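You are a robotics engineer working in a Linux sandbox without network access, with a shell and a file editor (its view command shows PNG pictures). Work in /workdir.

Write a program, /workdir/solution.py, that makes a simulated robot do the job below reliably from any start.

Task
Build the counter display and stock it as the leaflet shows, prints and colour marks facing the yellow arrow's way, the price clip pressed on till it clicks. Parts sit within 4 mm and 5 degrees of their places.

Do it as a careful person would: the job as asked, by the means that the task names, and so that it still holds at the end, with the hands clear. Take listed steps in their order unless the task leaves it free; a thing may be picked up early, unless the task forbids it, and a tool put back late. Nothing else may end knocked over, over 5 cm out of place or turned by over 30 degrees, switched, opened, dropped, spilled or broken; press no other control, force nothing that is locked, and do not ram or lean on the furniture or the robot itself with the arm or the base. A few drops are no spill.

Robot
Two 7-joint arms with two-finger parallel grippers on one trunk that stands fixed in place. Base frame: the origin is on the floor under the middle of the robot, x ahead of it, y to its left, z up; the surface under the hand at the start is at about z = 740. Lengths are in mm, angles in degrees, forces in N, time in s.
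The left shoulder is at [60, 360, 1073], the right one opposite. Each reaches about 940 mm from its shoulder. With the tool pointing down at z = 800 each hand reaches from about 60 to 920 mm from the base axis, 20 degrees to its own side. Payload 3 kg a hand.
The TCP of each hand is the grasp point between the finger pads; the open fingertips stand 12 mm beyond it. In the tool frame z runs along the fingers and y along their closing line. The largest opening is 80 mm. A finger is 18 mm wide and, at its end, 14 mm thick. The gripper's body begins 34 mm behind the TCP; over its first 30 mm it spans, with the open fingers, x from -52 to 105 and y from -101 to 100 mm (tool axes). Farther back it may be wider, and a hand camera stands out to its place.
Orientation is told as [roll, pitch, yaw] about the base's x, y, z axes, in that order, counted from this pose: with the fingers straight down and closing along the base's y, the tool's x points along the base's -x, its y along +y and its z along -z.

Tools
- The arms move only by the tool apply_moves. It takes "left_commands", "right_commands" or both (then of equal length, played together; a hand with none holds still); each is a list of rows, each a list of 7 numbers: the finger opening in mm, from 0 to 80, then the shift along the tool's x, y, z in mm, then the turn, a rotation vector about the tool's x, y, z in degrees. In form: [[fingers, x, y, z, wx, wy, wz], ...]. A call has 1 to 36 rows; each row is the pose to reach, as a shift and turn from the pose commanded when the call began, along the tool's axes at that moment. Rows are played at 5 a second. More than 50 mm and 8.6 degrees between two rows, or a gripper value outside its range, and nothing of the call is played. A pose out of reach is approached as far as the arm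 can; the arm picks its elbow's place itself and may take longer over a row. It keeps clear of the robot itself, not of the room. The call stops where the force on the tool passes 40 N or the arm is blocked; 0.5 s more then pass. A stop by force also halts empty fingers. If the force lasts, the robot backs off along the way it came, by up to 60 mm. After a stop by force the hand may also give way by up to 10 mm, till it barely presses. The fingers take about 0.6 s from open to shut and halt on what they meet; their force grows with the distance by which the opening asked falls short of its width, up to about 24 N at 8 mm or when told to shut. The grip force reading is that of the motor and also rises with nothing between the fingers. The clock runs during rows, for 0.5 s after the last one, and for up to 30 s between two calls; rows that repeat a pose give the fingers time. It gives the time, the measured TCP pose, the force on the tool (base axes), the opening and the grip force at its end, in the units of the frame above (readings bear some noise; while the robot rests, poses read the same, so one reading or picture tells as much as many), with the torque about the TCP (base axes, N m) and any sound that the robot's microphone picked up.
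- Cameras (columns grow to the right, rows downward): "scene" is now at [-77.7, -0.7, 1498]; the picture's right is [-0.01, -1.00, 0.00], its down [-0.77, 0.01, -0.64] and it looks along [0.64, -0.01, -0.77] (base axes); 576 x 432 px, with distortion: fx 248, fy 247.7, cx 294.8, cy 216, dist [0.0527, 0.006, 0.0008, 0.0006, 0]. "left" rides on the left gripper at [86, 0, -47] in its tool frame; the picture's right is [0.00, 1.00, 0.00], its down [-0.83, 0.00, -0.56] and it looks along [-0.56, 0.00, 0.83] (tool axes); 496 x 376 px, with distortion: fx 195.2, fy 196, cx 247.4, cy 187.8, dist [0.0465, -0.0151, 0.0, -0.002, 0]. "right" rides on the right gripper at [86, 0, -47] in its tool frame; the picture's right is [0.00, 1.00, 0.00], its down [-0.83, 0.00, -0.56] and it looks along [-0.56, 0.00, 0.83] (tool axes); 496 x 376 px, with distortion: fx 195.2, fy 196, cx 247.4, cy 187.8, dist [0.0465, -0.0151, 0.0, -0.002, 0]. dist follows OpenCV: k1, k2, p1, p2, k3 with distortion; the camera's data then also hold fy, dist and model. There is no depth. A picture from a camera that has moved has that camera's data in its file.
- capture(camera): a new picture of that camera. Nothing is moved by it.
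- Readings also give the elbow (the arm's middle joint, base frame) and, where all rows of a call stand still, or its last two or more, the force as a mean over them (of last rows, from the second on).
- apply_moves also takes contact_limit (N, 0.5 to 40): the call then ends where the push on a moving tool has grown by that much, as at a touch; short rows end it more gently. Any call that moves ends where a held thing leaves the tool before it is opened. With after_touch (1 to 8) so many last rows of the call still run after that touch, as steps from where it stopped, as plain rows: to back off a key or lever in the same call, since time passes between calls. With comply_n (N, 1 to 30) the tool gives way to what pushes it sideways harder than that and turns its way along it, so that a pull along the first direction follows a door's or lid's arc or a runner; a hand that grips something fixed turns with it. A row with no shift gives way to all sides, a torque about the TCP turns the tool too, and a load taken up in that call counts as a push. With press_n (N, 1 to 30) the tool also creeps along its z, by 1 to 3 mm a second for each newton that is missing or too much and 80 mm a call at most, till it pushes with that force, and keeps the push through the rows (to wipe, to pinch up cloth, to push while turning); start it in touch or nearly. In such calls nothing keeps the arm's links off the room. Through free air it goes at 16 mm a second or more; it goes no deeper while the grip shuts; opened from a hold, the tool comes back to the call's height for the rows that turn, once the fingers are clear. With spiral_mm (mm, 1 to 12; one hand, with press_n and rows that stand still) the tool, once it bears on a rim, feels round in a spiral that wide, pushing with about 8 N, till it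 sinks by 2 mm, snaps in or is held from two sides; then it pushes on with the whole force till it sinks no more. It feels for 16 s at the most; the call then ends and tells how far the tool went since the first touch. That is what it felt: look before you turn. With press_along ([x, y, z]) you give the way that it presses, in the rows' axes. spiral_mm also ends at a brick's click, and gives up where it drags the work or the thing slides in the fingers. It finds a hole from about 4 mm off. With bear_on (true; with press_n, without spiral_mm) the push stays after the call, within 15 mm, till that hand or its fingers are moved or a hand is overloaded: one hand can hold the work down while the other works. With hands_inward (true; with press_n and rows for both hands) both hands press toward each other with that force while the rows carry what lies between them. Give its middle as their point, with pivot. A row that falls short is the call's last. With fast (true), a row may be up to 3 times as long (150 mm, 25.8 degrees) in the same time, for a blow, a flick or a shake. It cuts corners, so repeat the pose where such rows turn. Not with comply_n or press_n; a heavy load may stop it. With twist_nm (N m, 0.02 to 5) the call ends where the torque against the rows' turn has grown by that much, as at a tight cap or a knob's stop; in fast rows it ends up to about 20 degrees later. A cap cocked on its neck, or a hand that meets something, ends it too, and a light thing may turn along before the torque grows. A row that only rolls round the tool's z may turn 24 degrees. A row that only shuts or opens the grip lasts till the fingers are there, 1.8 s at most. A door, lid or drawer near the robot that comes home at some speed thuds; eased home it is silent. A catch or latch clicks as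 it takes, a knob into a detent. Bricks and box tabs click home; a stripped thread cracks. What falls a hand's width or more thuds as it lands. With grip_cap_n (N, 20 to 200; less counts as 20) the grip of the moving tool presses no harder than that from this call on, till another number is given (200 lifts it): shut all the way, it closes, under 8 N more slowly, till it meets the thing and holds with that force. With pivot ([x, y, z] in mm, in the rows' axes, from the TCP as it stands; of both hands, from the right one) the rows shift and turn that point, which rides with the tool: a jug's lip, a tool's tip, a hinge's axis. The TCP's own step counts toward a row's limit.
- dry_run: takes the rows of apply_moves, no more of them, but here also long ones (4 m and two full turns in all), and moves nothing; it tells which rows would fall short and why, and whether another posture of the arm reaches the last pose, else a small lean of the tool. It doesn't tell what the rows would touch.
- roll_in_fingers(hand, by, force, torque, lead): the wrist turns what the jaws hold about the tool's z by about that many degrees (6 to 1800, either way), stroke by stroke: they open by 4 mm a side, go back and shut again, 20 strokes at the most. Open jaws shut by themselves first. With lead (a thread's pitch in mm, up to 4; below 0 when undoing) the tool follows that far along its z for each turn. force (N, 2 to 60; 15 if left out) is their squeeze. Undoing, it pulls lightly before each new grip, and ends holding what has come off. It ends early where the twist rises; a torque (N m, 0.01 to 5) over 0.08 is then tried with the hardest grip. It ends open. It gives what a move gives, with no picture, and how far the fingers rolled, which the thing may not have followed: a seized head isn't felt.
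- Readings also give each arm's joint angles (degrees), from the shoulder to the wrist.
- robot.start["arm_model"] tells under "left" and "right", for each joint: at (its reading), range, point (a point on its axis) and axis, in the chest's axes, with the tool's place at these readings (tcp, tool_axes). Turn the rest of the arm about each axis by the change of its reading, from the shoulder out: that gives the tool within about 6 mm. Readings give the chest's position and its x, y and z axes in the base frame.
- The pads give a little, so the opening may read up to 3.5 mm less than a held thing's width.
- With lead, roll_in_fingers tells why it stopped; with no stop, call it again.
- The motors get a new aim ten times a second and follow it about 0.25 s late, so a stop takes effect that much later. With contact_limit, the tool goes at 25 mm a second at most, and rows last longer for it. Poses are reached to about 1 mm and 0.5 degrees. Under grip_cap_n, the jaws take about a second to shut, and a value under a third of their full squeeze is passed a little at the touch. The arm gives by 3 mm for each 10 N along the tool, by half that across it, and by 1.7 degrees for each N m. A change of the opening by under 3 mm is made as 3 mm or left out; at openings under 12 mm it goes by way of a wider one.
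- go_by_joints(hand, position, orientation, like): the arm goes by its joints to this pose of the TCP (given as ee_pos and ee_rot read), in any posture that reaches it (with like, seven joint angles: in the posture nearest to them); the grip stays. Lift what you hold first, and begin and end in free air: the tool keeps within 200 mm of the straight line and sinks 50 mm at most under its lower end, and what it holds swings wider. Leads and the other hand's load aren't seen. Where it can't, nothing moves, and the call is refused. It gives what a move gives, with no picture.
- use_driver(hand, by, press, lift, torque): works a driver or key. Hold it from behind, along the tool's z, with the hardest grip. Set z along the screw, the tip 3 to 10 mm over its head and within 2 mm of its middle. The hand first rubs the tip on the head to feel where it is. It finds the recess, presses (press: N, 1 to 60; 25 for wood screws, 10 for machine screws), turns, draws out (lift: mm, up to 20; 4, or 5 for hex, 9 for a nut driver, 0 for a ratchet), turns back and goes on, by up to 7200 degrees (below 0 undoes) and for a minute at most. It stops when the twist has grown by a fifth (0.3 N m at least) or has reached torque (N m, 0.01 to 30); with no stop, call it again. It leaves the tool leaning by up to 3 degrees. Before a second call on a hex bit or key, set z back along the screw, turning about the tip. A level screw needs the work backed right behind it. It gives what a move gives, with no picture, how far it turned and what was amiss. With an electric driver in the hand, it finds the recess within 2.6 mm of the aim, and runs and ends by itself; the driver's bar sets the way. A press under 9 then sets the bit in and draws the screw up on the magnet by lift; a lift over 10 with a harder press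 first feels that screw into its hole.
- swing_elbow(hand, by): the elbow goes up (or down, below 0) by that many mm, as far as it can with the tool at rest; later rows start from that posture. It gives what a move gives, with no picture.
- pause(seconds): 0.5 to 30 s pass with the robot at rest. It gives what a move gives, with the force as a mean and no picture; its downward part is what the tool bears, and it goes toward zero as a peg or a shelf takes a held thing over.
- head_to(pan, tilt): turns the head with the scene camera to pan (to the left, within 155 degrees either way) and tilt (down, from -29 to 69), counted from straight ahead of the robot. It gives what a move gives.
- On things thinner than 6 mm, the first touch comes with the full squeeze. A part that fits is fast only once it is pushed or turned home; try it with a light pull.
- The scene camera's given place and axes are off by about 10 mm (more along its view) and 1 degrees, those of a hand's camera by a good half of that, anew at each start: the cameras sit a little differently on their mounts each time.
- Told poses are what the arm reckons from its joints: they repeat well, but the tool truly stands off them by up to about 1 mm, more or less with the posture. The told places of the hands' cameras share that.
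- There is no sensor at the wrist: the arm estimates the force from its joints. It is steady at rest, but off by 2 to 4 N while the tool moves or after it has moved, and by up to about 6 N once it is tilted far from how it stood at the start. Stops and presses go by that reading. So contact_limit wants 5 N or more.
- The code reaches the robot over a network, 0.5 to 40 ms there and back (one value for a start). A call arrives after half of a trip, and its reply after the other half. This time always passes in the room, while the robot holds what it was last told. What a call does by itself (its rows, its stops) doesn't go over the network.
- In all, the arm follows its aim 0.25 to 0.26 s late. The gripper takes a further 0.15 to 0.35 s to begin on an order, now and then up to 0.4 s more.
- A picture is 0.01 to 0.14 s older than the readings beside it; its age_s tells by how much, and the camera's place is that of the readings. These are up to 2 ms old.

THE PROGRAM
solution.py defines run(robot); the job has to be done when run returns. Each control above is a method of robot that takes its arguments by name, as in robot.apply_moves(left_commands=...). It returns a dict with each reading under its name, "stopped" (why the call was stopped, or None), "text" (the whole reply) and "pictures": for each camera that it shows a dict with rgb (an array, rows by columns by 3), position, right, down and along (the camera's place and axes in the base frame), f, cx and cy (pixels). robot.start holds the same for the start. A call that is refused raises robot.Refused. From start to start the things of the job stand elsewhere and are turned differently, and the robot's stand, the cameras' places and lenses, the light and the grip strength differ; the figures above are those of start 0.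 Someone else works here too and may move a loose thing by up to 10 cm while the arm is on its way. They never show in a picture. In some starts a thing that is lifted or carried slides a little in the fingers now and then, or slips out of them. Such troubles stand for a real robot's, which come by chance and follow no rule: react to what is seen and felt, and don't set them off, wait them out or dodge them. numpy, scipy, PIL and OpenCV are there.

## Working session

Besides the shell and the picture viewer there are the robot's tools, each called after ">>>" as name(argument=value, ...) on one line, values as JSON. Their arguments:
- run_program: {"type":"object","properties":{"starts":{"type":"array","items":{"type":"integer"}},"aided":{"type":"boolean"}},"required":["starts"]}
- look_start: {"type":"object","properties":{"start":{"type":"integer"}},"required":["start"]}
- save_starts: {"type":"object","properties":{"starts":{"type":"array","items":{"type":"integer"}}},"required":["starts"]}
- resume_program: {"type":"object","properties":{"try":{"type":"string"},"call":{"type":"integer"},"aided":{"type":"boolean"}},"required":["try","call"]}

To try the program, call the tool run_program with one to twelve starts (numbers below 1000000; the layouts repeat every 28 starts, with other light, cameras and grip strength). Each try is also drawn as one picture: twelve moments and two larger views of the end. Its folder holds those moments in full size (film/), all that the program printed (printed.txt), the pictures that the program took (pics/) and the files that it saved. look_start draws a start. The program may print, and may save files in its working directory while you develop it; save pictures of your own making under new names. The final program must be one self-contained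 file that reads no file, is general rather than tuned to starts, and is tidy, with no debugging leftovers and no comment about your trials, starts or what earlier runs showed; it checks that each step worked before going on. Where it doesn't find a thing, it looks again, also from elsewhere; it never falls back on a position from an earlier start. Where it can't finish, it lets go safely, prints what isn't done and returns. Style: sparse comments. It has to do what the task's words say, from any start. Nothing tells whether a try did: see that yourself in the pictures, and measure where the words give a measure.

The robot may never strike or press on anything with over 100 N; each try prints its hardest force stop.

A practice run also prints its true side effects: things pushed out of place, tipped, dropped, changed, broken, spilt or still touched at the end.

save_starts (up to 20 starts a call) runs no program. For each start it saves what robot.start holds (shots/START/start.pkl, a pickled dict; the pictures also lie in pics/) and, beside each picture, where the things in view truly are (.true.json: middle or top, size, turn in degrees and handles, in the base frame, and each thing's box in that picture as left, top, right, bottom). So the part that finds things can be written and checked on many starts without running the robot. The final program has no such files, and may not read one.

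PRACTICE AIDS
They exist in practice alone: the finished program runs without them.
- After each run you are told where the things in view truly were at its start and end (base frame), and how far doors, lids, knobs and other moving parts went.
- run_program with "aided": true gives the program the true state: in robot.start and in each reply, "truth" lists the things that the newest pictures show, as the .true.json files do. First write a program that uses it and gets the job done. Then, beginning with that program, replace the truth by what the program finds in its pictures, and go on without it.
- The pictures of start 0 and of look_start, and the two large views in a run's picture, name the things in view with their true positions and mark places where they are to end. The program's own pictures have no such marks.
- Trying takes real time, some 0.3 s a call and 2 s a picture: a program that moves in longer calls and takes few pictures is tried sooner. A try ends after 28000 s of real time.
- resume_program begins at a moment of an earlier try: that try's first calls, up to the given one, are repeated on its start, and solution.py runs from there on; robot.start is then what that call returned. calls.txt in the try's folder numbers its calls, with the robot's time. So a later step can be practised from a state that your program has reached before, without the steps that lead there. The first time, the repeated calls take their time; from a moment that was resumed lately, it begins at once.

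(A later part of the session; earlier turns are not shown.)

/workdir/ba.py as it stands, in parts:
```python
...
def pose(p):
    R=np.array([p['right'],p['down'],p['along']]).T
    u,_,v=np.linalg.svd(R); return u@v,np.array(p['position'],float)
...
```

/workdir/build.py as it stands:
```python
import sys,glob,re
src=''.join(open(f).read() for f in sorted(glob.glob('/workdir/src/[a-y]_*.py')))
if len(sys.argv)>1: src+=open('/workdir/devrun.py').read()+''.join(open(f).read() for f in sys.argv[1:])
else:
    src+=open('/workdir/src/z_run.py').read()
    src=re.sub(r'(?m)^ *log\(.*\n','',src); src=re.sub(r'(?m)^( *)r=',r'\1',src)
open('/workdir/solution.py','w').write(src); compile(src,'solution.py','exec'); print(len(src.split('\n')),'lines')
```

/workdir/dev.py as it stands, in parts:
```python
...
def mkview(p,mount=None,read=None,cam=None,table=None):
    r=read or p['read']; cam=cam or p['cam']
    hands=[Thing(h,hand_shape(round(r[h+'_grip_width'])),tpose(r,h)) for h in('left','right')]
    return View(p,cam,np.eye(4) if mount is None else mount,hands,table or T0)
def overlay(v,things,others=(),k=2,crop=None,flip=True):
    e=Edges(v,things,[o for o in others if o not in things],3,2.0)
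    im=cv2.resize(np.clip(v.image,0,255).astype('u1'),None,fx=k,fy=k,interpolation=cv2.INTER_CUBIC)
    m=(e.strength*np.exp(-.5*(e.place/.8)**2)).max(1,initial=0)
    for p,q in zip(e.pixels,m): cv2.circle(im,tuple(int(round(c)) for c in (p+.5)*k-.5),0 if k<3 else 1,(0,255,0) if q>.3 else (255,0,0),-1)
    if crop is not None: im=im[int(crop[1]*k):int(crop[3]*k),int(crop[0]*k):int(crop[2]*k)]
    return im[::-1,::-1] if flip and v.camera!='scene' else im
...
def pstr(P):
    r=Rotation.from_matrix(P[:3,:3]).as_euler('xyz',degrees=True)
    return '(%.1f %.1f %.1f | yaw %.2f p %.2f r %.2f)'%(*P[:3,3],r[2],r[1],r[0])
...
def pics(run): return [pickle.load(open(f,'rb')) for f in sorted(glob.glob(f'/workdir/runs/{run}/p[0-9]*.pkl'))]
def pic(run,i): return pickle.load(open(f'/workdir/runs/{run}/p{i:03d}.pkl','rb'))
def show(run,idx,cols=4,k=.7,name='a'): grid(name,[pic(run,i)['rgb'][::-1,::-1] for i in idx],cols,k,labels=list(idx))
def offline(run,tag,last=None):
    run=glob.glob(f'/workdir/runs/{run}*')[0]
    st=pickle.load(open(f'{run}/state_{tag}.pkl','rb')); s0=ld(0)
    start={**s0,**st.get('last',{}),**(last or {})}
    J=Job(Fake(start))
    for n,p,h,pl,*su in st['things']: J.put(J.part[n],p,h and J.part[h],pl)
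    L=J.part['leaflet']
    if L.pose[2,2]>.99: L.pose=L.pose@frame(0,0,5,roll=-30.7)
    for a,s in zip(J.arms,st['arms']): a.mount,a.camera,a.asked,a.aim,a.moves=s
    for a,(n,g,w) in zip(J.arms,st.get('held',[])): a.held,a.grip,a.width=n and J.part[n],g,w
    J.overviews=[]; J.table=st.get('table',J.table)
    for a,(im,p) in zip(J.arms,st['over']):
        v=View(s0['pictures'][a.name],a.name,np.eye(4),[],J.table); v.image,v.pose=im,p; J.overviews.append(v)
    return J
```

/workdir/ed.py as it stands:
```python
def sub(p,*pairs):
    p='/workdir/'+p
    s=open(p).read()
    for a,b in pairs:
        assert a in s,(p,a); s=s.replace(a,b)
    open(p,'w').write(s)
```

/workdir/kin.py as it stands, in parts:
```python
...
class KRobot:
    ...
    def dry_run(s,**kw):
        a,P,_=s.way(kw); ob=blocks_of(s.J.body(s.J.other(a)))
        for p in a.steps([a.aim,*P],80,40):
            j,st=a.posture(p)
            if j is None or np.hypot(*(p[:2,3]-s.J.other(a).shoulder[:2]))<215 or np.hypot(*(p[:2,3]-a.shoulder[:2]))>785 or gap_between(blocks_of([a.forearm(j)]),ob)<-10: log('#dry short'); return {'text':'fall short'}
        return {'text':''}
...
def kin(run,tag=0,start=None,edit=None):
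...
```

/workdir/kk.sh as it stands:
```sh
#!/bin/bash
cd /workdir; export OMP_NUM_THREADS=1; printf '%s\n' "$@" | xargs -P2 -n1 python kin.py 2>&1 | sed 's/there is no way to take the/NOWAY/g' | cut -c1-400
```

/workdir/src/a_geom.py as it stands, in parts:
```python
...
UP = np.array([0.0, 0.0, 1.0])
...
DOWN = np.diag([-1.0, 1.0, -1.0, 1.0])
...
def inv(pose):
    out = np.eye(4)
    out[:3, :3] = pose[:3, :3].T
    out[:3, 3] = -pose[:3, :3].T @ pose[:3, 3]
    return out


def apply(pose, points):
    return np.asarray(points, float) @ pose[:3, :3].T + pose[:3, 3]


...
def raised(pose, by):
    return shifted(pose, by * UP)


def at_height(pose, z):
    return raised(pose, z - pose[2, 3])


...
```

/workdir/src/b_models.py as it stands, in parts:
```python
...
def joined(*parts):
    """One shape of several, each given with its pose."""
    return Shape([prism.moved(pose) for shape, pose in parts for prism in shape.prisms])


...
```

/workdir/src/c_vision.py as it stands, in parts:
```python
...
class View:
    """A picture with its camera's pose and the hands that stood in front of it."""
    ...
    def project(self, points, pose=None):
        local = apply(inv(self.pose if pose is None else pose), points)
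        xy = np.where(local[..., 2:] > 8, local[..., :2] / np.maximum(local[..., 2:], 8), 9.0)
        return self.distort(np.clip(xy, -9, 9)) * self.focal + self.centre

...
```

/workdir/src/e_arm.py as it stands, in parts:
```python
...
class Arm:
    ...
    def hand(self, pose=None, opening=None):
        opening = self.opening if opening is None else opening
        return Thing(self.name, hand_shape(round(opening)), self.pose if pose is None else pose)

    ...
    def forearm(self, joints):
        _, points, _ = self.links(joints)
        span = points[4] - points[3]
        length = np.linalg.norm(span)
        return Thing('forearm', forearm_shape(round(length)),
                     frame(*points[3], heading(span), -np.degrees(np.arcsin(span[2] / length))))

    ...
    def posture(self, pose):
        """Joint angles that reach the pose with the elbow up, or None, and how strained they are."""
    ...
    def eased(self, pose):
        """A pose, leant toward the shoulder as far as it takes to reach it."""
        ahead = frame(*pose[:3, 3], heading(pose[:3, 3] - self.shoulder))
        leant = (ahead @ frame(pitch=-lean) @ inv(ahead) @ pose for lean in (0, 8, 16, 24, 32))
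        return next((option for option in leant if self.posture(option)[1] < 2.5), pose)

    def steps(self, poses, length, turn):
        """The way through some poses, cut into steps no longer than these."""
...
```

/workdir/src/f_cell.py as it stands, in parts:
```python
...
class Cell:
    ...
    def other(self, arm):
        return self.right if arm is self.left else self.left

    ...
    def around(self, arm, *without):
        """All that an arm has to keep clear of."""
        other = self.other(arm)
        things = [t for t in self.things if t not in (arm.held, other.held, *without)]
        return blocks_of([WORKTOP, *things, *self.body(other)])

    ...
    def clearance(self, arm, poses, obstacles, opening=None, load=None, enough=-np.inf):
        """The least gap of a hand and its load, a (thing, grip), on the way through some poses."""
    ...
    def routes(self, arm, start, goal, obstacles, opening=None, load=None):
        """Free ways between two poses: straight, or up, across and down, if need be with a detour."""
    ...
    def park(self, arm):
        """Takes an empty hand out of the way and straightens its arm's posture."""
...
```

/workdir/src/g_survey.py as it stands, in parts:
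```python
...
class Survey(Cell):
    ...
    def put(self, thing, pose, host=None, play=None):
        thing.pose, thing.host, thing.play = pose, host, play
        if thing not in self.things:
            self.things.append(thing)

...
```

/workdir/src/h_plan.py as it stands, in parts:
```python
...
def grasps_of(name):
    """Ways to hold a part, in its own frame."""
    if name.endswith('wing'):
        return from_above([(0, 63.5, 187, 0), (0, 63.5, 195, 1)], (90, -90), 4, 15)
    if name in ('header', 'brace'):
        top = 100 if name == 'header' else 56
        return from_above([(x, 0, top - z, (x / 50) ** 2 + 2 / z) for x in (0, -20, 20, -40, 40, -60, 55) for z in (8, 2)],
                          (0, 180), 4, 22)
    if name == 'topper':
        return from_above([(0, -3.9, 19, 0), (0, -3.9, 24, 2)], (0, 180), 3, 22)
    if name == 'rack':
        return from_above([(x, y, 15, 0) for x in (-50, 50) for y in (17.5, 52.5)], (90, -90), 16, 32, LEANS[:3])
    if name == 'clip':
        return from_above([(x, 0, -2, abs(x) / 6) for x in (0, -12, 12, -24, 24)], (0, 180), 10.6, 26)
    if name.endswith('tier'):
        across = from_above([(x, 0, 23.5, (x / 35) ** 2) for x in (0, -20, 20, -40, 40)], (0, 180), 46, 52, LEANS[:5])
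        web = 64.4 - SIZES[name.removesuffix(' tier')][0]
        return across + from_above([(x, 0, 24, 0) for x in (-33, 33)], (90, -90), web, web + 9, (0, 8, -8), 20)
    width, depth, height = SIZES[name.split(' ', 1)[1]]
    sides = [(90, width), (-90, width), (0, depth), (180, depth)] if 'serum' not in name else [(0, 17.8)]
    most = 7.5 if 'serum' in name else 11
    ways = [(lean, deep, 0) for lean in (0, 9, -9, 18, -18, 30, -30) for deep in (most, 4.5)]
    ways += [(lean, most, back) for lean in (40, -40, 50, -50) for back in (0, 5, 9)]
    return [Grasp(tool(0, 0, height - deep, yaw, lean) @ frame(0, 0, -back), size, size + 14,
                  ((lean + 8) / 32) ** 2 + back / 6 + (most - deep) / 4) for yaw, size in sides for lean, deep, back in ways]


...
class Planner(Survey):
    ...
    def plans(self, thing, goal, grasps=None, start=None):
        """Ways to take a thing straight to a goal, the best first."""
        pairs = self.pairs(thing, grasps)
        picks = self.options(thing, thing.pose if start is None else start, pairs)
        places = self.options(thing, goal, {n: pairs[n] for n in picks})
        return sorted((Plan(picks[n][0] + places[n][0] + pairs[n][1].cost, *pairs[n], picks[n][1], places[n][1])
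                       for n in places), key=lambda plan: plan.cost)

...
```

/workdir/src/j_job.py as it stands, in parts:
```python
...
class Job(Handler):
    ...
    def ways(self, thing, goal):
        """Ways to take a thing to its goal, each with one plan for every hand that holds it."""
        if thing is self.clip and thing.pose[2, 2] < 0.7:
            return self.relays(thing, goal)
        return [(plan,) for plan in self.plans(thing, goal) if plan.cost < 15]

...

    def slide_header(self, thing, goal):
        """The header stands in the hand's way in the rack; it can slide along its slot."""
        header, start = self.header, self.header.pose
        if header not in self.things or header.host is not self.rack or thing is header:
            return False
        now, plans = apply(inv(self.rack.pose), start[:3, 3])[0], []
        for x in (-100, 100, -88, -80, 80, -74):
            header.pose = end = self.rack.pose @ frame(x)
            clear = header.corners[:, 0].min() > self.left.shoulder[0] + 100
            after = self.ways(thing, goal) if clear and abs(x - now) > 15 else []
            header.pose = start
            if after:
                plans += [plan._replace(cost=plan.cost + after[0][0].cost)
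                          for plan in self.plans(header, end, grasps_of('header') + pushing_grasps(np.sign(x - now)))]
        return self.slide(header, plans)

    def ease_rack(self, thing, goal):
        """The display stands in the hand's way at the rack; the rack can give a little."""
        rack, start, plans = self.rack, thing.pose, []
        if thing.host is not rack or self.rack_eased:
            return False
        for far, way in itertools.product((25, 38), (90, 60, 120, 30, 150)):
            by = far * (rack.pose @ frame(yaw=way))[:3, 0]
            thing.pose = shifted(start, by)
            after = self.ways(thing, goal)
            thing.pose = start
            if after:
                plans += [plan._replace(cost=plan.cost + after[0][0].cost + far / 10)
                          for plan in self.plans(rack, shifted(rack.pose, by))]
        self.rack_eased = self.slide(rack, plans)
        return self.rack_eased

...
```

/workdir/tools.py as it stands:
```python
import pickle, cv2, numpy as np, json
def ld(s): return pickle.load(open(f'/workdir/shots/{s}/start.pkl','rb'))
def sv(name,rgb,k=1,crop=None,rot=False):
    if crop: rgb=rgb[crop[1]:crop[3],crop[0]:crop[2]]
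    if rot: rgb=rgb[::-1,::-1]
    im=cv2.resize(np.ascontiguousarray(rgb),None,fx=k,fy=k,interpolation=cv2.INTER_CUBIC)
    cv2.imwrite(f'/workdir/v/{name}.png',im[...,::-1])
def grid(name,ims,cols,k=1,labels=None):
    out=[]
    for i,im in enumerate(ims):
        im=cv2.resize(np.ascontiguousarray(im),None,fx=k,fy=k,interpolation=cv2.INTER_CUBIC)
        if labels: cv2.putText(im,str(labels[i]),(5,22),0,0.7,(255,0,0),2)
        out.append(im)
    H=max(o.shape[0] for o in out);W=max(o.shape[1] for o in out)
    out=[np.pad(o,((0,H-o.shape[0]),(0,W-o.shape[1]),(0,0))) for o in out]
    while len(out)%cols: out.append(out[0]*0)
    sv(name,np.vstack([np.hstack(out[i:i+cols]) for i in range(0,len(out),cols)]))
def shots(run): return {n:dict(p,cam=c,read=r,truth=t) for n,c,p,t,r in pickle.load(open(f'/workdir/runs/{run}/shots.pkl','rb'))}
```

```bash
cd /workdir; cat > t21.py <<'E'
from kin import *
import kin as K
def stop_at(k):
    def e(J):
        st=J.steps; J.steps=lambda: itertools.islice(st(),k)
    return e
for run,k in(('024_start5',2),('025_start9',3)):
    J=kin(run,edit=stop_at(k)); del J.steps; t,seat=list(J.steps())[k]
    print(pstr(inv(J.rack.pose)@J.header.pose))
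    P=J.plans(t,seat.goal()); print([(p.arm.name[0],round(float(p.cost),1)) for p in P][:8])
    for p in P[:3]:
        a=p.arm; J.park(J.other(a)); pick,place=p.pick@p.grasp.pose,p.place@p.grasp.pose
        print(pstr(pick@DOWN),pstr(place@DOWN),len(list(J.routes(a,a.aim,raised(pick,50),J.around(a),p.grasp.opening))),end=' ')
        ob=J.around(a,t); load=(t,inv(p.grasp.pose)); s,g=raised(pick,10),raised(place,seat.depth+20)
        for h in(1000,1060,1120,1180):
            up,over=a.eased(at_height(s,h)),a.eased(at_height(g,h))
            print('\n  ',h,[round(float(J.clearance(a,w,ob,4,load)),1) for w in([s,up],[up,over],[g,over])],[round(a.posture(q)[1],1) for q in a.steps([up,up,over],90,45)],end='')
        print()
E
python t21.py
```

```text
024_start5 Hl2+l1 l1 9s
(-100.0 0.0 0.0 | yaw 0.01 p 0.00 r -0.27)
[('l', 1.0), ('l', 1.5), ('l', 1.8), ('l', 2.0), ('l', 2.5), ('l', 2.6), ('l', 2.7), ('l', 3.6)]
(727.6 352.7 936.0 | yaw -8.70 p -15.00 r 0.43) (723.4 -136.8 931.0 | yaw -11.34 p -15.00 r 0.00) 119 
   1000 [0.3, -3.6, 20.0] [0.0, 0.0, 0.0, 0.0, 0.0, 0.0, 0.1]
   1060 [0.3, -2.8, 20.0] [0.0, 0.0, 0.0, 0.0, 0.0, 0.0, 0.1]
   1120 [0.3, -2.4, 20.0] [0.0, 0.0, 0.0, 0.0, 0.0, 0.0, 0.0]
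   1180 [0.3, 40.0, 20.0] [0.0, 0.0, 0.0, 0.0, 0.0, 0.0, 0.0]
(727.6 352.7 936.0 | yaw 171.30 p 15.00 r -0.43) (723.4 -136.8 931.0 | yaw 168.66 p 15.00 r 0.00) 94 
   1000 [0.3, -3.6, 20.0] [0.5, 0.2, 0.1, 0.0, 0.0, 0.0, 0.1]
   1060 [0.3, -2.8, 20.0] [0.5, 0.2, 0.1, 0.0, 0.0, 0.0, 0.1]
   1120 [0.3, -2.4, 20.0] [0.5, 0.2, 0.1, 0.0, 0.0, 0.0, 0.0]
   1180 [0.3, 40.0, 20.0] [0.4, 0.2, 0.1, 0.0, 0.0, 0.0, 0.0]
(727.6 352.7 936.0 | yaw -8.83 p -30.00 r 0.48) (723.4 -136.8 931.0 | yaw -11.34 p -30.00 r 0.00) 119 
   1000 [0.3, -3.6, 20.0] [0.0, 0.0, 0.0, 0.0, 0.0, 0.0, 0.0]
   1060 [0.3, -2.8, 20.0] [0.0, 0.0, 0.0, 0.0, 0.0, 0.0, 0.0]
   1120 [0.3, 1.9, 20.0] [0.0, 0.0, 0.0, 0.0, 0.0, 0.0, 0.0]
   1180 [0.3, 40.0, 20.0] [0.0, 0.0, 0.0, 0.0, 0.0, 0.0, 0.0]
025_start9 Hl17+l6 l4 l1 9s
(-80.0 0.0 0.0 | yaw -0.04 p -0.00 r -0.38)
[]
```

```bash
cd /workdir; python - <<'E'
from ed import sub
sub('kin.py',(" or np.hypot(*(p[:2,3]-a.shoulder[:2]))>785",""))
sub('src/h_plan.py',("for x in (0, -20, 20, -40, 40, -60, 55) for z in (8, 2)],\n                          (0, 180), 4, 22)","for z in (8, 2)\n                           for x in (0, -20, 20, -40, 40, -60, 55, *((-75, 75) if name == 'brace' else ()))], (0, 180), 4, 22)"))
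sub('src/j_job.py',("""    def slide_header(self, thing, goal):
""","""    def cost_of(self, thing, goal):
        return min((way[0].cost for way in self.ways(thing, goal)), default=np.inf)

    def slide_header(self, thing, goal):
"""),
("""        now, plans = apply(inv(self.rack.pose), start[:3, 3])[0], []
""","""        now, before, plans = apply(inv(self.rack.pose), start[:3, 3])[0], self.cost_of(thing, goal), []
"""),
("after = self.ways(thing, goal) if clear and abs(x - now) > 15 else []","after = self.cost_of(thing, goal) if clear and abs(x - now) > 15 else np.inf"),
("""            if after:
                plans += [plan._replace(cost=plan.cost + after[0][0].cost)
""","""            if after < before - 1:
                plans += [plan._replace(cost=plan.cost + after)
"""),
("""        for far, way in itertools.product((25, 38)""","""        before = self.cost_of(thing, goal)
        for far, way in itertools.product((25, 38)"""),
("""            after = self.ways(thing, goal)
            thing.pose = start
            if after:
                plans += [plan._replace(cost=plan.cost + after[0][0].cost + far / 10)
""","""            after = self.cost_of(thing, goal)
            thing.pose = start
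            if after < before - 1:
                plans += [plan._replace(cost=plan.cost + after + far / 10)
"""))
E
./kk.sh 024_start5 025_start9 026_start23 026_start7; python build.py cfg.py devstate.py x3.py
```

```text
025_start9 Hr15+l6 l4 l1 l6 r2 r1 r23+r1 l3 l2 l2 r4 r2 l2 l4+r1 l4 r6+r1 l3 l3 63s
024_start5 Hl2+l1 l1 l1 Hl4+l4 r2 r0 r22+r1 r1 r0 r0 r1 r1 r0 r2 r1 r5+r1 l1 r2 93s
026_start23 Hl17+l5 l2 l1 l6 r2 r1 l2 l4 r1 l2 l3 l3 r2 l5 l3 r5 l4 r3 55s
026_start7 Hl15+r3?u l2 l0 l5 l4 r1 r23+r1 r2 l1 l2 l4 l3 !!yellow serum:notseen(look_for<fetch<install) l4+r2 l5 r6+r3 l3 l6+l2 75s
2342 lines
```

>>> run_program(starts=[8,11,12,13,15,16], aided=true)

```text
start 8: the program ran to its end; ended at 1047 s after 689 calls; force stops 0; side effects: none; picture: runs/029_start8/film.png
truly, at the start (base frame, mm): display base middle [526.0, 24.0, 758.0], turned -90.0 degrees; stepped wing middle [547.0, 387.0, 849.0], turned -105.0 degrees; stepped wing middle [538.0, 354.0, 849.0], turned -105.0 degrees; back brace middle [519.0, 286.0, 777.0], turned -15.0 degrees; header card middle [529.0, 320.0, 799.0], turned -15.0 degrees; round topper middle [428.0, 254.0, 785.0], turned -15.0 degrees; lip balm tier middle [604.0, -302.0, 762.0], turned -90.0 degrees; lip balm carton middle [410.0, -304.0, 785.0], turned -90.0 degrees; lip balm carton middle [409.0, -192.0, 785.0], turned -90.0 degrees; lip balm carton middle [478.0, -480.0, 776.0], turned -109.0 degrees; serum tier middle [670.0, -302.0, 762.0], turned -90.0 degrees; serum bottle middle [411.0, -360.0, 788.0], turned -90.0 degrees; serum bottle middle [469.0, -336.0, 788.0], turned -90.0 degrees; serum bottle middle [410.0, -248.0, 788.0], turned -90.0 degrees; cream tier middle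 [538.0, -303.0, 762.0], turned -90.0 degrees; cream carton middle [537.0, -513.0, 753.0], turned -14.0 degrees
truly, at the end (base frame, mm): display base middle [526.0, 27.0, 758.0], turned -89.0 degrees; stepped wing middle [541.0, -85.0, 844.0], turned -89.0 degrees; stepped wing middle [536.0, 138.0, 844.0], turned -89.0 degrees; back brace middle [621.0, 28.0, 812.0], turned -89.0 degrees; header card middle [602.0, 27.0, 942.0], turned -89.0 degrees; round topper middle [603.0, -48.0, 990.0], turned -89.0 degrees; lip balm tier middle [471.0, 27.0, 793.0], turned -89.0 degrees; lip balm carton middle [469.0, 93.0, 822.0], turned -89.0 degrees; lip balm carton middle [471.0, 26.0, 822.0], turned -89.0 degrees; lip balm carton middle [472.0, -39.0, 822.0], turned -88.0 degrees; serum tier middle [519.0, 27.0, 829.0], turned -89.0 degrees; serum bottle middle [517.0, 93.0, 861.0], turned 104.0 degrees; serum bottle middle [519.0, 27.0, 861.0], turned 109.0 degrees; serum bottle middle [521.0, -39.0, 861.0], turned 91.0 degrees; cream tier middle [567.0, 28.0, 865.0], turned -89.0 degrees; cream carton middle [566.0, 94.0, 900.0], turned -90.0 degrees
the lip balm tier is not where it was; looking for it again

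start 11: the program ran to its end; ended at 967 s after 628 calls; force stops 0; side effects: cd pack02 is still touched; picture: runs/029_start11/film.png
truly, at the start (base frame, mm): display base middle [406.0, -47.0, 758.0], turned -97.0 degrees; stepped wing middle [401.0, 307.0, 849.0], turned -89.0 degrees; stepped wing middle [401.0, 273.0, 849.0], turned -89.0 degrees; back brace middle [402.0, 202.0, 777.0], turned 1.0 degrees; header card middle [401.0, 237.0, 799.0], turned 1.0 degrees; round topper middle [322.0, 146.0, 785.0], turned 1.0 degrees; lip balm tier middle [512.0, -360.0, 762.0], turned -90.0 degrees; lip balm carton middle [318.0, -360.0, 785.0], turned -90.0 degrees; lip balm carton middle [318.0, -248.0, 785.0], turned -90.0 degrees; lip balm carton middle [361.0, -538.0, 776.0], turned -52.0 degrees; serum tier middle [578.0, -360.0, 762.0], turned -90.0 degrees; serum bottle middle [318.0, -416.0, 788.0], turned -90.0 degrees; serum bottle middle [376.0, -393.0, 788.0], turned -90.0 degrees; serum bottle middle [318.0, -304.0, 788.0], turned -90.0 degrees; cream tier middle [446.0, -360.0, 762.0], turned -90.0 degrees; cream carton middle [490.0, -535.0, 782.0], turned 60.0 degrees
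truly, at the end (base frame, mm): display base middle [400.0, -46.0, 758.0], turned -98.0 degrees; stepped wing middle [395.0, -158.0, 844.0], turned -99.0 degrees; stepped wing middle [429.0, 62.0, 844.0], turned -98.0 degrees; back brace middle [494.0, -61.0, 812.0], turned -99.0 degrees; header card middle [301.0, 236.0, 799.0], turned 1.0 degrees; round topper middle [322.0, 146.0, 785.0], turned 1.0 degrees; lip balm tier middle [343.0, -37.0, 793.0], turned -99.0 degrees; lip balm carton middle [353.0, 28.0, 822.0], turned -99.0 degrees; lip balm carton middle [343.0, -37.0, 822.0], turned -99.0 degrees; lip balm carton middle [332.0, -102.0, 848.0], turned -99.0 degrees; serum tier middle [393.0, -45.0, 829.0], turned -99.0 degrees; serum bottle middle [404.0, 20.0, 861.0], turned 65.0 degrees; serum bottle middle [392.0, -46.0, 861.0], turned 90.0 degrees; serum bottle middle [382.0, -110.0, 861.0], turned 170.0 degrees; cream tier middle [441.0, -53.0, 865.0], turned -99.0 degrees; cream carton middle [451.0, 13.0, 900.0], turned -99.0 degrees

start 12: the program ran to its end; ended at 987 s after 632 calls; force stops 0; side effects: none; picture: runs/029_start12/film.png
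truly, at the start (base frame, mm): display base middle [527.0, 39.0, 758.0], turned -91.0 degrees; stepped wing middle [499.0, 410.0, 849.0], turned -101.0 degrees; stepped wing middle [493.0, 376.0, 849.0], turned -101.0 degrees; back brace middle [480.0, 307.0, 777.0], turned -11.0 degrees; header card middle [486.0, 341.0, 799.0], turned -11.0 degrees; round topper middle [391.0, 267.0, 785.0], turned -11.0 degrees; lip balm tier middle [562.0, -260.0, 762.0], turned -90.0 degrees; lip balm carton middle [368.0, -260.0, 785.0], turned -90.0 degrees; lip balm carton middle [368.0, -148.0, 785.0], turned -90.0 degrees; lip balm carton middle [345.0, -434.0, 776.0], turned 162.0 degrees; serum tier middle [628.0, -260.0, 762.0], turned -90.0 degrees; serum bottle middle [368.0, -316.0, 788.0], turned -90.0 degrees; serum bottle middle [426.0, -293.0, 788.0], turned -90.0 degrees; serum bottle middle [415.0, -433.0, 779.0], turned -116.0 degrees; cream tier middle [496.0, -260.0, 762.0], turned -90.0 degrees; cream carton middle [476.0, -464.0, 753.0], turned -6.0 degrees
truly, at the end (base frame, mm): display base middle [529.0, 37.0, 758.0], turned -92.0 degrees; stepped wing middle [538.0, -75.0, 844.0], turned -92.0 degrees; stepped wing middle [544.0, 148.0, 844.0], turned -92.0 degrees; back brace middle [624.0, 34.0, 812.0], turned -91.0 degrees; header card middle [603.0, 34.0, 942.0], turned -92.0 degrees; round topper middle [601.0, -42.0, 990.0], turned -92.0 degrees; lip balm tier middle [471.0, 38.0, 793.0], turned -92.0 degrees; lip balm carton middle [473.0, 104.0, 822.0], turned -92.0 degrees; lip balm carton middle [471.0, 38.0, 822.0], turned -92.0 degrees; lip balm carton middle [469.0, -28.0, 822.0], turned -92.0 degrees; serum tier middle [521.0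, 36.0, 829.0], turned -92.0 degrees; serum bottle middle [522.0, 102.0, 861.0], turned 102.0 degrees; serum bottle middle [520.0, 35.0, 861.0], turned 97.0 degrees; serum bottle middle [519.0, -29.0, 861.0], turned 97.0 degrees; cream tier middle [570.0, 36.0, 865.0], turned -92.0 degrees; cream carton middle [571.0, 101.0, 900.0], turned -92.0 degrees

start 13: the program ran to its end; ended at 1021 s after 655 calls; force stops 0; side effects: none; picture: runs/029_start13/film.png
truly, at the start (base frame, mm): display base middle [531.0, 8.0, 758.0], turned -78.0 degrees; stepped wing middle [551.0, 391.0, 849.0], turned -102.0 degrees; stepped wing middle [543.0, 357.0, 849.0], turned -102.0 degrees; back brace middle [528.0, 288.0, 777.0], turned -12.0 degrees; header card middle [536.0, 322.0, 799.0], turned -12.0 degrees; round topper middle [439.0, 251.0, 785.0], turned -12.0 degrees; lip balm tier middle [598.0, -291.0, 762.0], turned -89.0 degrees; lip balm carton middle [404.0, -295.0, 785.0], turned -89.0 degrees; lip balm carton middle [402.0, -183.0, 785.0], turned -89.0 degrees; lip balm carton middle [477.0, -469.0, 776.0], turned 39.0 degrees; serum tier middle [664.0, -290.0, 762.0], turned -89.0 degrees; serum bottle middle [405.0, -351.0, 788.0], turned -89.0 degrees; serum bottle middle [463.0, -327.0, 788.0], turned -89.0 degrees; serum bottle middle [403.0, -239.0, 788.0], turned -89.0 degrees; cream tier middle [532.0, -293.0, 762.0], turned -89.0 degrees; cream carton middle [601.0, -487.0, 782.0], turned 174.0 degrees
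truly, at the end (base frame, mm): display base middle [533.0, 9.0, 758.0], turned -78.0 degrees; stepped wing middle [568.0, -97.0, 844.0], turned -78.0 degrees; stepped wing middle [522.0, 121.0, 844.0], turned -78.0 degrees; back brace middle [626.0, 29.0, 812.0], turned -78.0 degrees; header card middle [607.0, 24.0, 942.0], turned -78.0 degrees; round topper middle [622.0, -49.0, 990.0], turned -78.0 degrees; lip balm tier middle [477.0, -2.0, 793.0], turned -78.0 degrees; lip balm carton middle [463.0, 62.0, 822.0], turned -78.0 degrees; lip balm carton middle [477.0, -3.0, 822.0], turned -77.0 degrees; lip balm carton middle [491.0, -67.0, 822.0], turned -78.0 degrees; serum tier middle [526.0, 7.0, 829.0], turned -78.0 degrees; serum bottle middle [512.0, 72.0, 861.0], turned 115.0 degrees; serum bottle middle [526.0, 7.0, 861.0], turned 114.0 degrees; serum bottle middle [540.0, -57.0, 861.0], turned 104.0 degrees; cream tier middle [573.0, 18.0, 865.0], turned -78.0 degrees; cream carton middle [559.0, 83.0, 900.0], turned -78.0 degrees

start 15: the program ran to its end; ended at 1261 s after 757 calls; force stops 0; side effects: none; picture: runs/029_start15/film.png
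truly, at the start (base frame, mm): display base middle [411.0, 61.0, 758.0], turned -1.0 degrees; stepped wing middle [433.0, 422.0, 849.0], turned -104.0 degrees; stepped wing middle [425.0, 390.0, 849.0], turned -104.0 degrees; back brace middle [407.0, 322.0, 777.0], turned -14.0 degrees; header card middle [416.0, 356.0, 799.0], turned -14.0 degrees; round topper middle [316.0, 288.0, 785.0], turned -14.0 degrees; lip balm tier middle [486.0, -256.0, 762.0], turned -91.0 degrees; lip balm carton middle [292.0, -252.0, 785.0], turned -91.0 degrees; lip balm carton middle [230.0, -244.0, 776.0], turned -83.0 degrees; lip balm carton middle [290.0, -364.0, 785.0], turned -91.0 degrees; serum tier middle [552.0, -257.0, 762.0], turned -91.0 degrees; serum bottle middle [291.0, -308.0, 788.0], turned -91.0 degrees; serum bottle middle [349.0, -286.0, 788.0], turned -91.0 degrees; serum bottle middle [293.0, -196.0, 788.0], turned -91.0 degrees; cream tier middle [420.0, -254.0, 762.0], turned -91.0 degrees; cream carton middle [268.0, -439.0, 782.0], turned -135.0 degrees
truly, at the end (base frame, mm): display base middle [411.0, 60.0, 758.0], turned 0.0 degrees; stepped wing middle [523.0, 70.0, 844.0], turned -1.0 degrees; stepped wing middle [300.0, 74.0, 844.0], turned 0.0 degrees; back brace middle [412.0, 154.0, 812.0], turned -1.0 degrees; header card middle [412.0, 135.0, 942.0], turned -1.0 degrees; round topper middle [487.0, 133.0, 990.0], turned -1.0 degrees; lip balm tier middle [410.0, 2.0, 793.0], turned -1.0 degrees; lip balm carton middle [344.0, 3.0, 822.0], turned -1.0 degrees; lip balm carton middle [409.0, 3.0, 822.0], turned 0.0 degrees; lip balm carton middle [475.0, 1.0, 822.0], turned -1.0 degrees; serum tier middle [411.0, 52.0, 829.0], turned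 -1.0 degrees; serum bottle middle [346.0, 54.0, 861.0], turned 173.0 degrees; serum bottle middle [412.0, 52.0, 861.0], turned -168.0 degrees; serum bottle middle [478.0, 51.0, 861.0], turned -86.0 degrees; cream tier middle [411.0, 101.0, 865.0], turned -1.0 degrees; cream carton middle [345.0, 102.0, 900.0], turned -1.0 degrees
the clip is not where it was; looking for it again
the yellow cream has left the fingers; looking for it again

start 16: the program ran to its end; ended at 1058 s after 672 calls; force stops 0; side effects: none; picture: runs/029_start16/film.png
truly, at the start (base frame, mm): display base middle [500.0, 40.0, 758.0], turned -90.0 degrees; stepped wing middle [495.0, 399.0, 849.0], turned -87.0 degrees; stepped wing middle [497.0, 363.0, 849.0], turned -87.0 degrees; back brace middle [500.0, 293.0, 777.0], turned 3.0 degrees; header card middle [498.0, 328.0, 799.0], turned 3.0 degrees; round topper middle [423.0, 234.0, 785.0], turned 3.0 degrees; lip balm tier middle [550.0, -253.0, 762.0], turned -92.0 degrees; lip balm carton middle [356.0, -245.0, 785.0], turned -92.0 degrees; lip balm carton middle [361.0, -133.0, 785.0], turned -92.0 degrees; lip balm carton middle [454.0, -454.0, 751.0], turned -170.0 degrees; serum tier middle [616.0, -255.0, 762.0], turned -92.0 degrees; serum bottle middle [354.0, -301.0, 788.0], turned -92.0 degrees; serum bottle middle [413.0, -280.0, 788.0], turned -92.0 degrees; serum bottle middle [358.0, -189.0, 788.0], turned -92.0 degrees; cream tier middle [484.0, -250.0, 762.0], turned -92.0 degrees; cream carton middle [358.0, -438.0, 782.0], turned 31.0 degrees
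truly, at the end (base frame, mm): display base middle [502.0, 40.0, 758.0], turned -90.0 degrees; stepped wing middle [515.0, -71.0, 844.0], turned -90.0 degrees; stepped wing middle [514.0, 152.0, 844.0], turned -90.0 degrees; back brace middle [598.0, 40.0, 812.0], turned -90.0 degrees; header card middle [577.0, 40.0, 942.0], turned -90.0 degrees; round topper middle [578.0, -35.0, 990.0], turned -90.0 degrees; lip balm tier middle [447.0, 40.0, 793.0], turned -90.0 degrees; lip balm carton middle [447.0, 106.0, 822.0], turned -90.0 degrees; lip balm carton middle [446.0, 40.0, 822.0], turned -90.0 degrees; lip balm carton middle [447.0, -26.0, 822.0], turned -90.0 degrees; serum tier middle [495.0, 40.0, 829.0], turned -90.0 degrees; serum bottle middle [495.0, 107.0, 861.0], turned 95.0 degrees; serum bottle middle [496.0, 40.0, 861.0], turned 95.0 degrees; serum bottle middle [496.0, -25.0, 861.0], turned 91.0 degrees; cream tier middle [545.0, 41.0, 865.0], turned -90.0 degrees; cream carton middle [545.0, 107.0, 900.0], turned -89.0 degrees
solution.py:1476: UserWarning: Gimbal lock detected. Setting third angle to zero since it is not possible to uniquely determine all angles.
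  self.find(thing, evidence, guesses=[hole.pose])
```

```bash
cd /workdir; python an.py 029
```

```text
##### 029_start11
  0 clip @52 | rechk 4 -1 -0 0 -0 0 0.54
  6 cream tier @251 | set down cream tier left -0.4
  14 green lip balm @492 | slid -1 -0 1 -0 5 -0 0.67; sits 0 3 0 4 0 0; sits 0 4 0 6 0 0; slid 2 0 -2 0 -5 -0 0.69
  15 yellow lip balm @547 | FAIL Trouble('the yellow lip balm does not go in') insert:2029 < install:2236 < run:2336 t968; left 15.0; left 15.1; left 15.2; left 14.9; left 14.4; left 14.1; left 13.4; left 33.3; left 13.5
##### 029_start12
  6 cream tier @236 | set down cream tier left 0.5
  7 pink cream @281 | set down pink cream left 0.8
  13 pink lip balm @484 | slid -1 0 1 0 4 -0 0.70; sits 0 3 0 4 0 0
  14 green lip balm @513 | slid -1 0 1 0 5 -0 0.68; sits 0 4 0 4 0 0
  15 yellow lip balm @539 | slid -1 0 1 0 4 0 0.55; sits 0 4 0 4 0 0
  50 inspect @619 | DONE t987; NOTE inspect []
##### 029_start13
  6 cream tier @280 | set down cream tier left -0.2
  15 yellow lip balm @544 | slid -2 0 1 0 5 0 0.58; sits 0 3 0 5 0 0
  50 inspect @641 | DONE t1021; sits 0 3 0 0 0 0; sits 0 4 1 3 0 0; NOTE inspect []
##### 029_start15
  0 clip @50 | MOVED the clip is not where it was
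  1 near wing @132 | rechk -1 -1 0 0 0 -0 0.32; left 4.1
  3 brace @193 | rechk -1 -0 -0 0 -0 0 0.34
  6 cream tier @293 | set down cream tier left -0.0
  9 yellow cream @395 | #409 stopped in row 4 (left hand): the held thing left the tool;; MOVED the yellow cream has left the fingers
  13 pink lip balm @539 | slid -1 -0 3 -0 -0 0 0.74
  14 green lip balm @574 | set down green lip balm left 11.8; rechk -1 3 0 0 0 0 0.81
  15 yellow lip balm @628 | set down yellow lip balm left -0.8
  16 header @677 | left 26.5
  50 inspect @743 | DONE t1261; sits 0 3 1 0 0 0; sits 0 3 0 0 0 0; sits 1 3 1 0 0 0; sits 0 3 1 0 0 1; NOTE inspect []
##### 029_start16
  6 cream tier @267 | set down cream tier left -0.1
  13 pink lip balm @483 | slid -2 0 2 0 4 -0 0.66
  15 yellow lip balm @540 | set down yellow lip balm left 0.0
  50 inspect @659 | DONE t1058; NOTE inspect []
##### 029_start8
  3 brace @150 | left 13.0
  4 lip balm tier @190 | rechk -0 2 0 0 0 -1 0.06; MOVED the lip balm tier is not where it was; set down lip balm tier left 0.3
  6 cream tier @280 | set down cream tier left 0.4
  7 pink cream @325 | set down pink cream left 0.1
  50 inspect @676 | DONE t1047; NOTE inspect []
```

```bash
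cd /workdir; sed -n '/step 15/,$p' runs/029_start11/log.txt | grep -v "dry" | cut -c1-170 | sed -n '2,3p;12,34p'
```

```text
#549 apply l t873 n16 [431.1, 569.6, 1141.2] [0.0, 0.2, 0.0] w 36.0 F [-0.9, 0.8, -0.6]  
#550 go_by l t875 n0 [430.5, 570.0, 1139.7] [-0.1, 0.0, -0.1] w 36.0 F [0.1, -0.1, -0.2] {'hand': 'left'} 
#558 apply r t886 n2 [359.4, -537.6, 801.2] [37.9, -18.0, 0.3] w 21.0 F [1.0, 2.2, 1.6]  
#559 apply r t888 n4 [359.8, -537.7, 814.9] [37.9, -18.0, 0.3] w 21.0 F [-1.1, 1.6, 1.4] {'contact_limit': 20} 
#561 apply r t895 n29 [342.2, -103.2, 886.0] [-7.3, -18.3, 0.0] w 20.4 F [-0.8, 0.0, 0.8]  
#562 apply l t898 n2 [430.0, 570.1, 1139.9] [-0.1, 0.0, -0.1] w 79.9 F [-0.1, 1.0, -0.6]  
#564 apply l t902 n17 [394.7, 91.4, 1068.6] [-105.0, -13.9, 0.2] w 79.9 F [-2.1, 1.0, 0.6]  
#565 capture left -> p118
#566 capture right -> p119
  held still 0.36 slid 0.39 [-2.7  1.2  1.2 -0.2  2.7  0.7]
  sight yellow lip balm [-1.1  1.1  0.3 -0.4 -0.   0.5] yellow  0.37/246 base 0.47/334 cream t 0.52/347 lip bal 0.62/655 serum t 0.61/445
#567 apply r t904 n1 [341.0, -104.2, 874.8] [-7.1, -18.5, -0.5] w 20.4 F [2.2, 0.6, 0.7]  
#568 apply r t906 n12 [340.7, -103.4, 861.6] [-7.1, -18.3, -0.5] w 20.4 F [0.1, 1.0, 2.5] {'contact_limit': 8} stopped in row 9 (right hand): the force on the tool change
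#569 pause r t907 n0 [340.7, -103.3, 861.6] [-7.1, -18.3, -0.5] w 20.4 F [-0.1, 1.2, 2.3] {'seconds': 0.5} 
  lowered yellow lip balm left 15.0
#570 apply r t908 n2 [340.8, -103.5, 865.0] [-7.1, -18.3, -0.5] w 20.4 F [0.0, 0.2, 1.2]  
#571 apply r t909 n4 [340.8, -103.6, 885.8] [-7.1, -18.3, -0.5] w 20.4 F [0.3, 0.1, 2.9]  
#572 capture left -> p120
#573 capture right -> p121
  held still 0.37 slid 0.39 [-1.8  0.1  0.9  0.2  3.6  0. ]
  sight yellow lip balm [-0.6  0.1  0.1  0.1  0.2 -0. ] yellow  0.38/225 base 0.45/337 cream t 0.56/348 lip bal 0.61/602 serum t 0.61/451
#574 apply r t911 n1 [338.9, -103.1, 876.1] [-7.2, -18.6, -0.5] w 20.4 F [1.1, -0.2, 3.4]  
#575 apply r t914 n13 [338.8, -103.2, 861.5] [-7.2, -18.1, -0.5] w 20.4 F [0.0, -0.3, 3.7] {'contact_limit': 8} stopped in row 9 (right hand): the force on the tool chang
#576 pause r t915 n0 [338.7, -103.2, 861.5] [-7.2, -18.1, -0.5] w 20.4 F [-0.1, -0.1, 3.3] {'seconds': 0.5} 
  lowered yellow lip balm left 15.1
```

```bash
cd /workdir; cat >> dev.py <<'E'
def sight_state(run,n):
    """J, arm, hosts, views, truth for a dumped sight"""
    run=glob.glob(f'/workdir/runs/{run}*')[0]; d=pickle.load(open(f'{run}/sight_{n:03d}.pkl','rb')); J=offline(run.split('/')[-1],0); J.things=[]
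    for nm,p,h,pl in d['things']: J.put(J.part[nm],p,h and J.part[h],pl)
    arm=getattr(J,d['arm']); views=[]
    for a,p,j in zip(J.arms,d['poses'],d['joints']): a.pose,a.joints=p,j
    arm.held,arm.grip=J.part[d['held']],d['grip']
    if abs(d['shape']-1).max()>1e-6: arm.held.shape=joined((arm.held.usual,np.diag([*d['shape'],1])))
    for i in range(n-d['nv'],n):
        p=pickle.load(open(f'{run}/p{i:03d}.pkl','rb'))
        for a in J.arms: a.opening=p['read'][a.name+'_grip_width']
        a=getattr(J,p['cam']); o=J.other(a); views.append(View(p,a.name,a.mount,[a.hand(),o.hand(),o.forearm(o.joints)],J.table))
    return J,arm,[J.part[h] for h in d['hosts']],views,p['truth'],d
def zoom(v,things,others,at,w=60,k=4):
    c=v.project(at); x0,y0=int(np.clip(c[0]-w,0,v.size[0]-2*w)),int(np.clip(c[1]-w,0,v.size[1]-2*w))
    return overlay(v,things,others,k,(x0,y0,x0+2*w,y0+2*w))
E
python - <<'E'
from dev import *
ims=[]
for n in(120,124):
    J,arm,hosts,views,T,d=sight_state('029_start11',n); t=arm.held
    print(pstr(t.pose),t.middle,d['after'][t.name][:3,3]); print([(q['name'],q['centre'],q['yaw']) for q in T if 'lip' in q['name']])
    ims+=[zoom(v,[t,*hosts],J.things,t.pose[:3,3]+20*UP,60,4) for v in views]
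print(T[0])
grid('a',ims,2,1)
E
```

```text
(342.4 -103.5 825.2 | yaw -97.31 p 0.00 r 0.26) [ 342.16 -103.45  861.25] [ 343.77 -101.97  825.29]
[('lip balm tier', [351.0, -38.0, 793.0], -97.0), ('lip balm carton', [360.0, 27.0, 822.0], -98.0), ('lip balm carton', [351.0, -38.0, 822.0], -98.0), ('lip balm carton', [343.0, -103.0, 847.0], -98.0)]
(339.7 -102.3 824.9 | yaw -97.69 p -0.11 r -0.15) [ 339.78 -102.26  860.91] [ 339.5  -102.36  825.02]
[('lip balm tier', [348.0, -37.0, 793.0], -98.0), ('lip balm carton', [358.0, 27.0, 822.0], -99.0), ('lip balm carton', [348.0, -37.0, 822.0], -99.0), ('lip balm carton', [339.0, -103.0, 846.0], -98.0)]
{'name': 'display base', 'centre': [406.0, -45.0, 758.0], 'size': [235.0, 221.0, 36.0], 'yaw': -98.0, 'tilt': 0, 'foot_top_z': [740.0, 776.0]}
```

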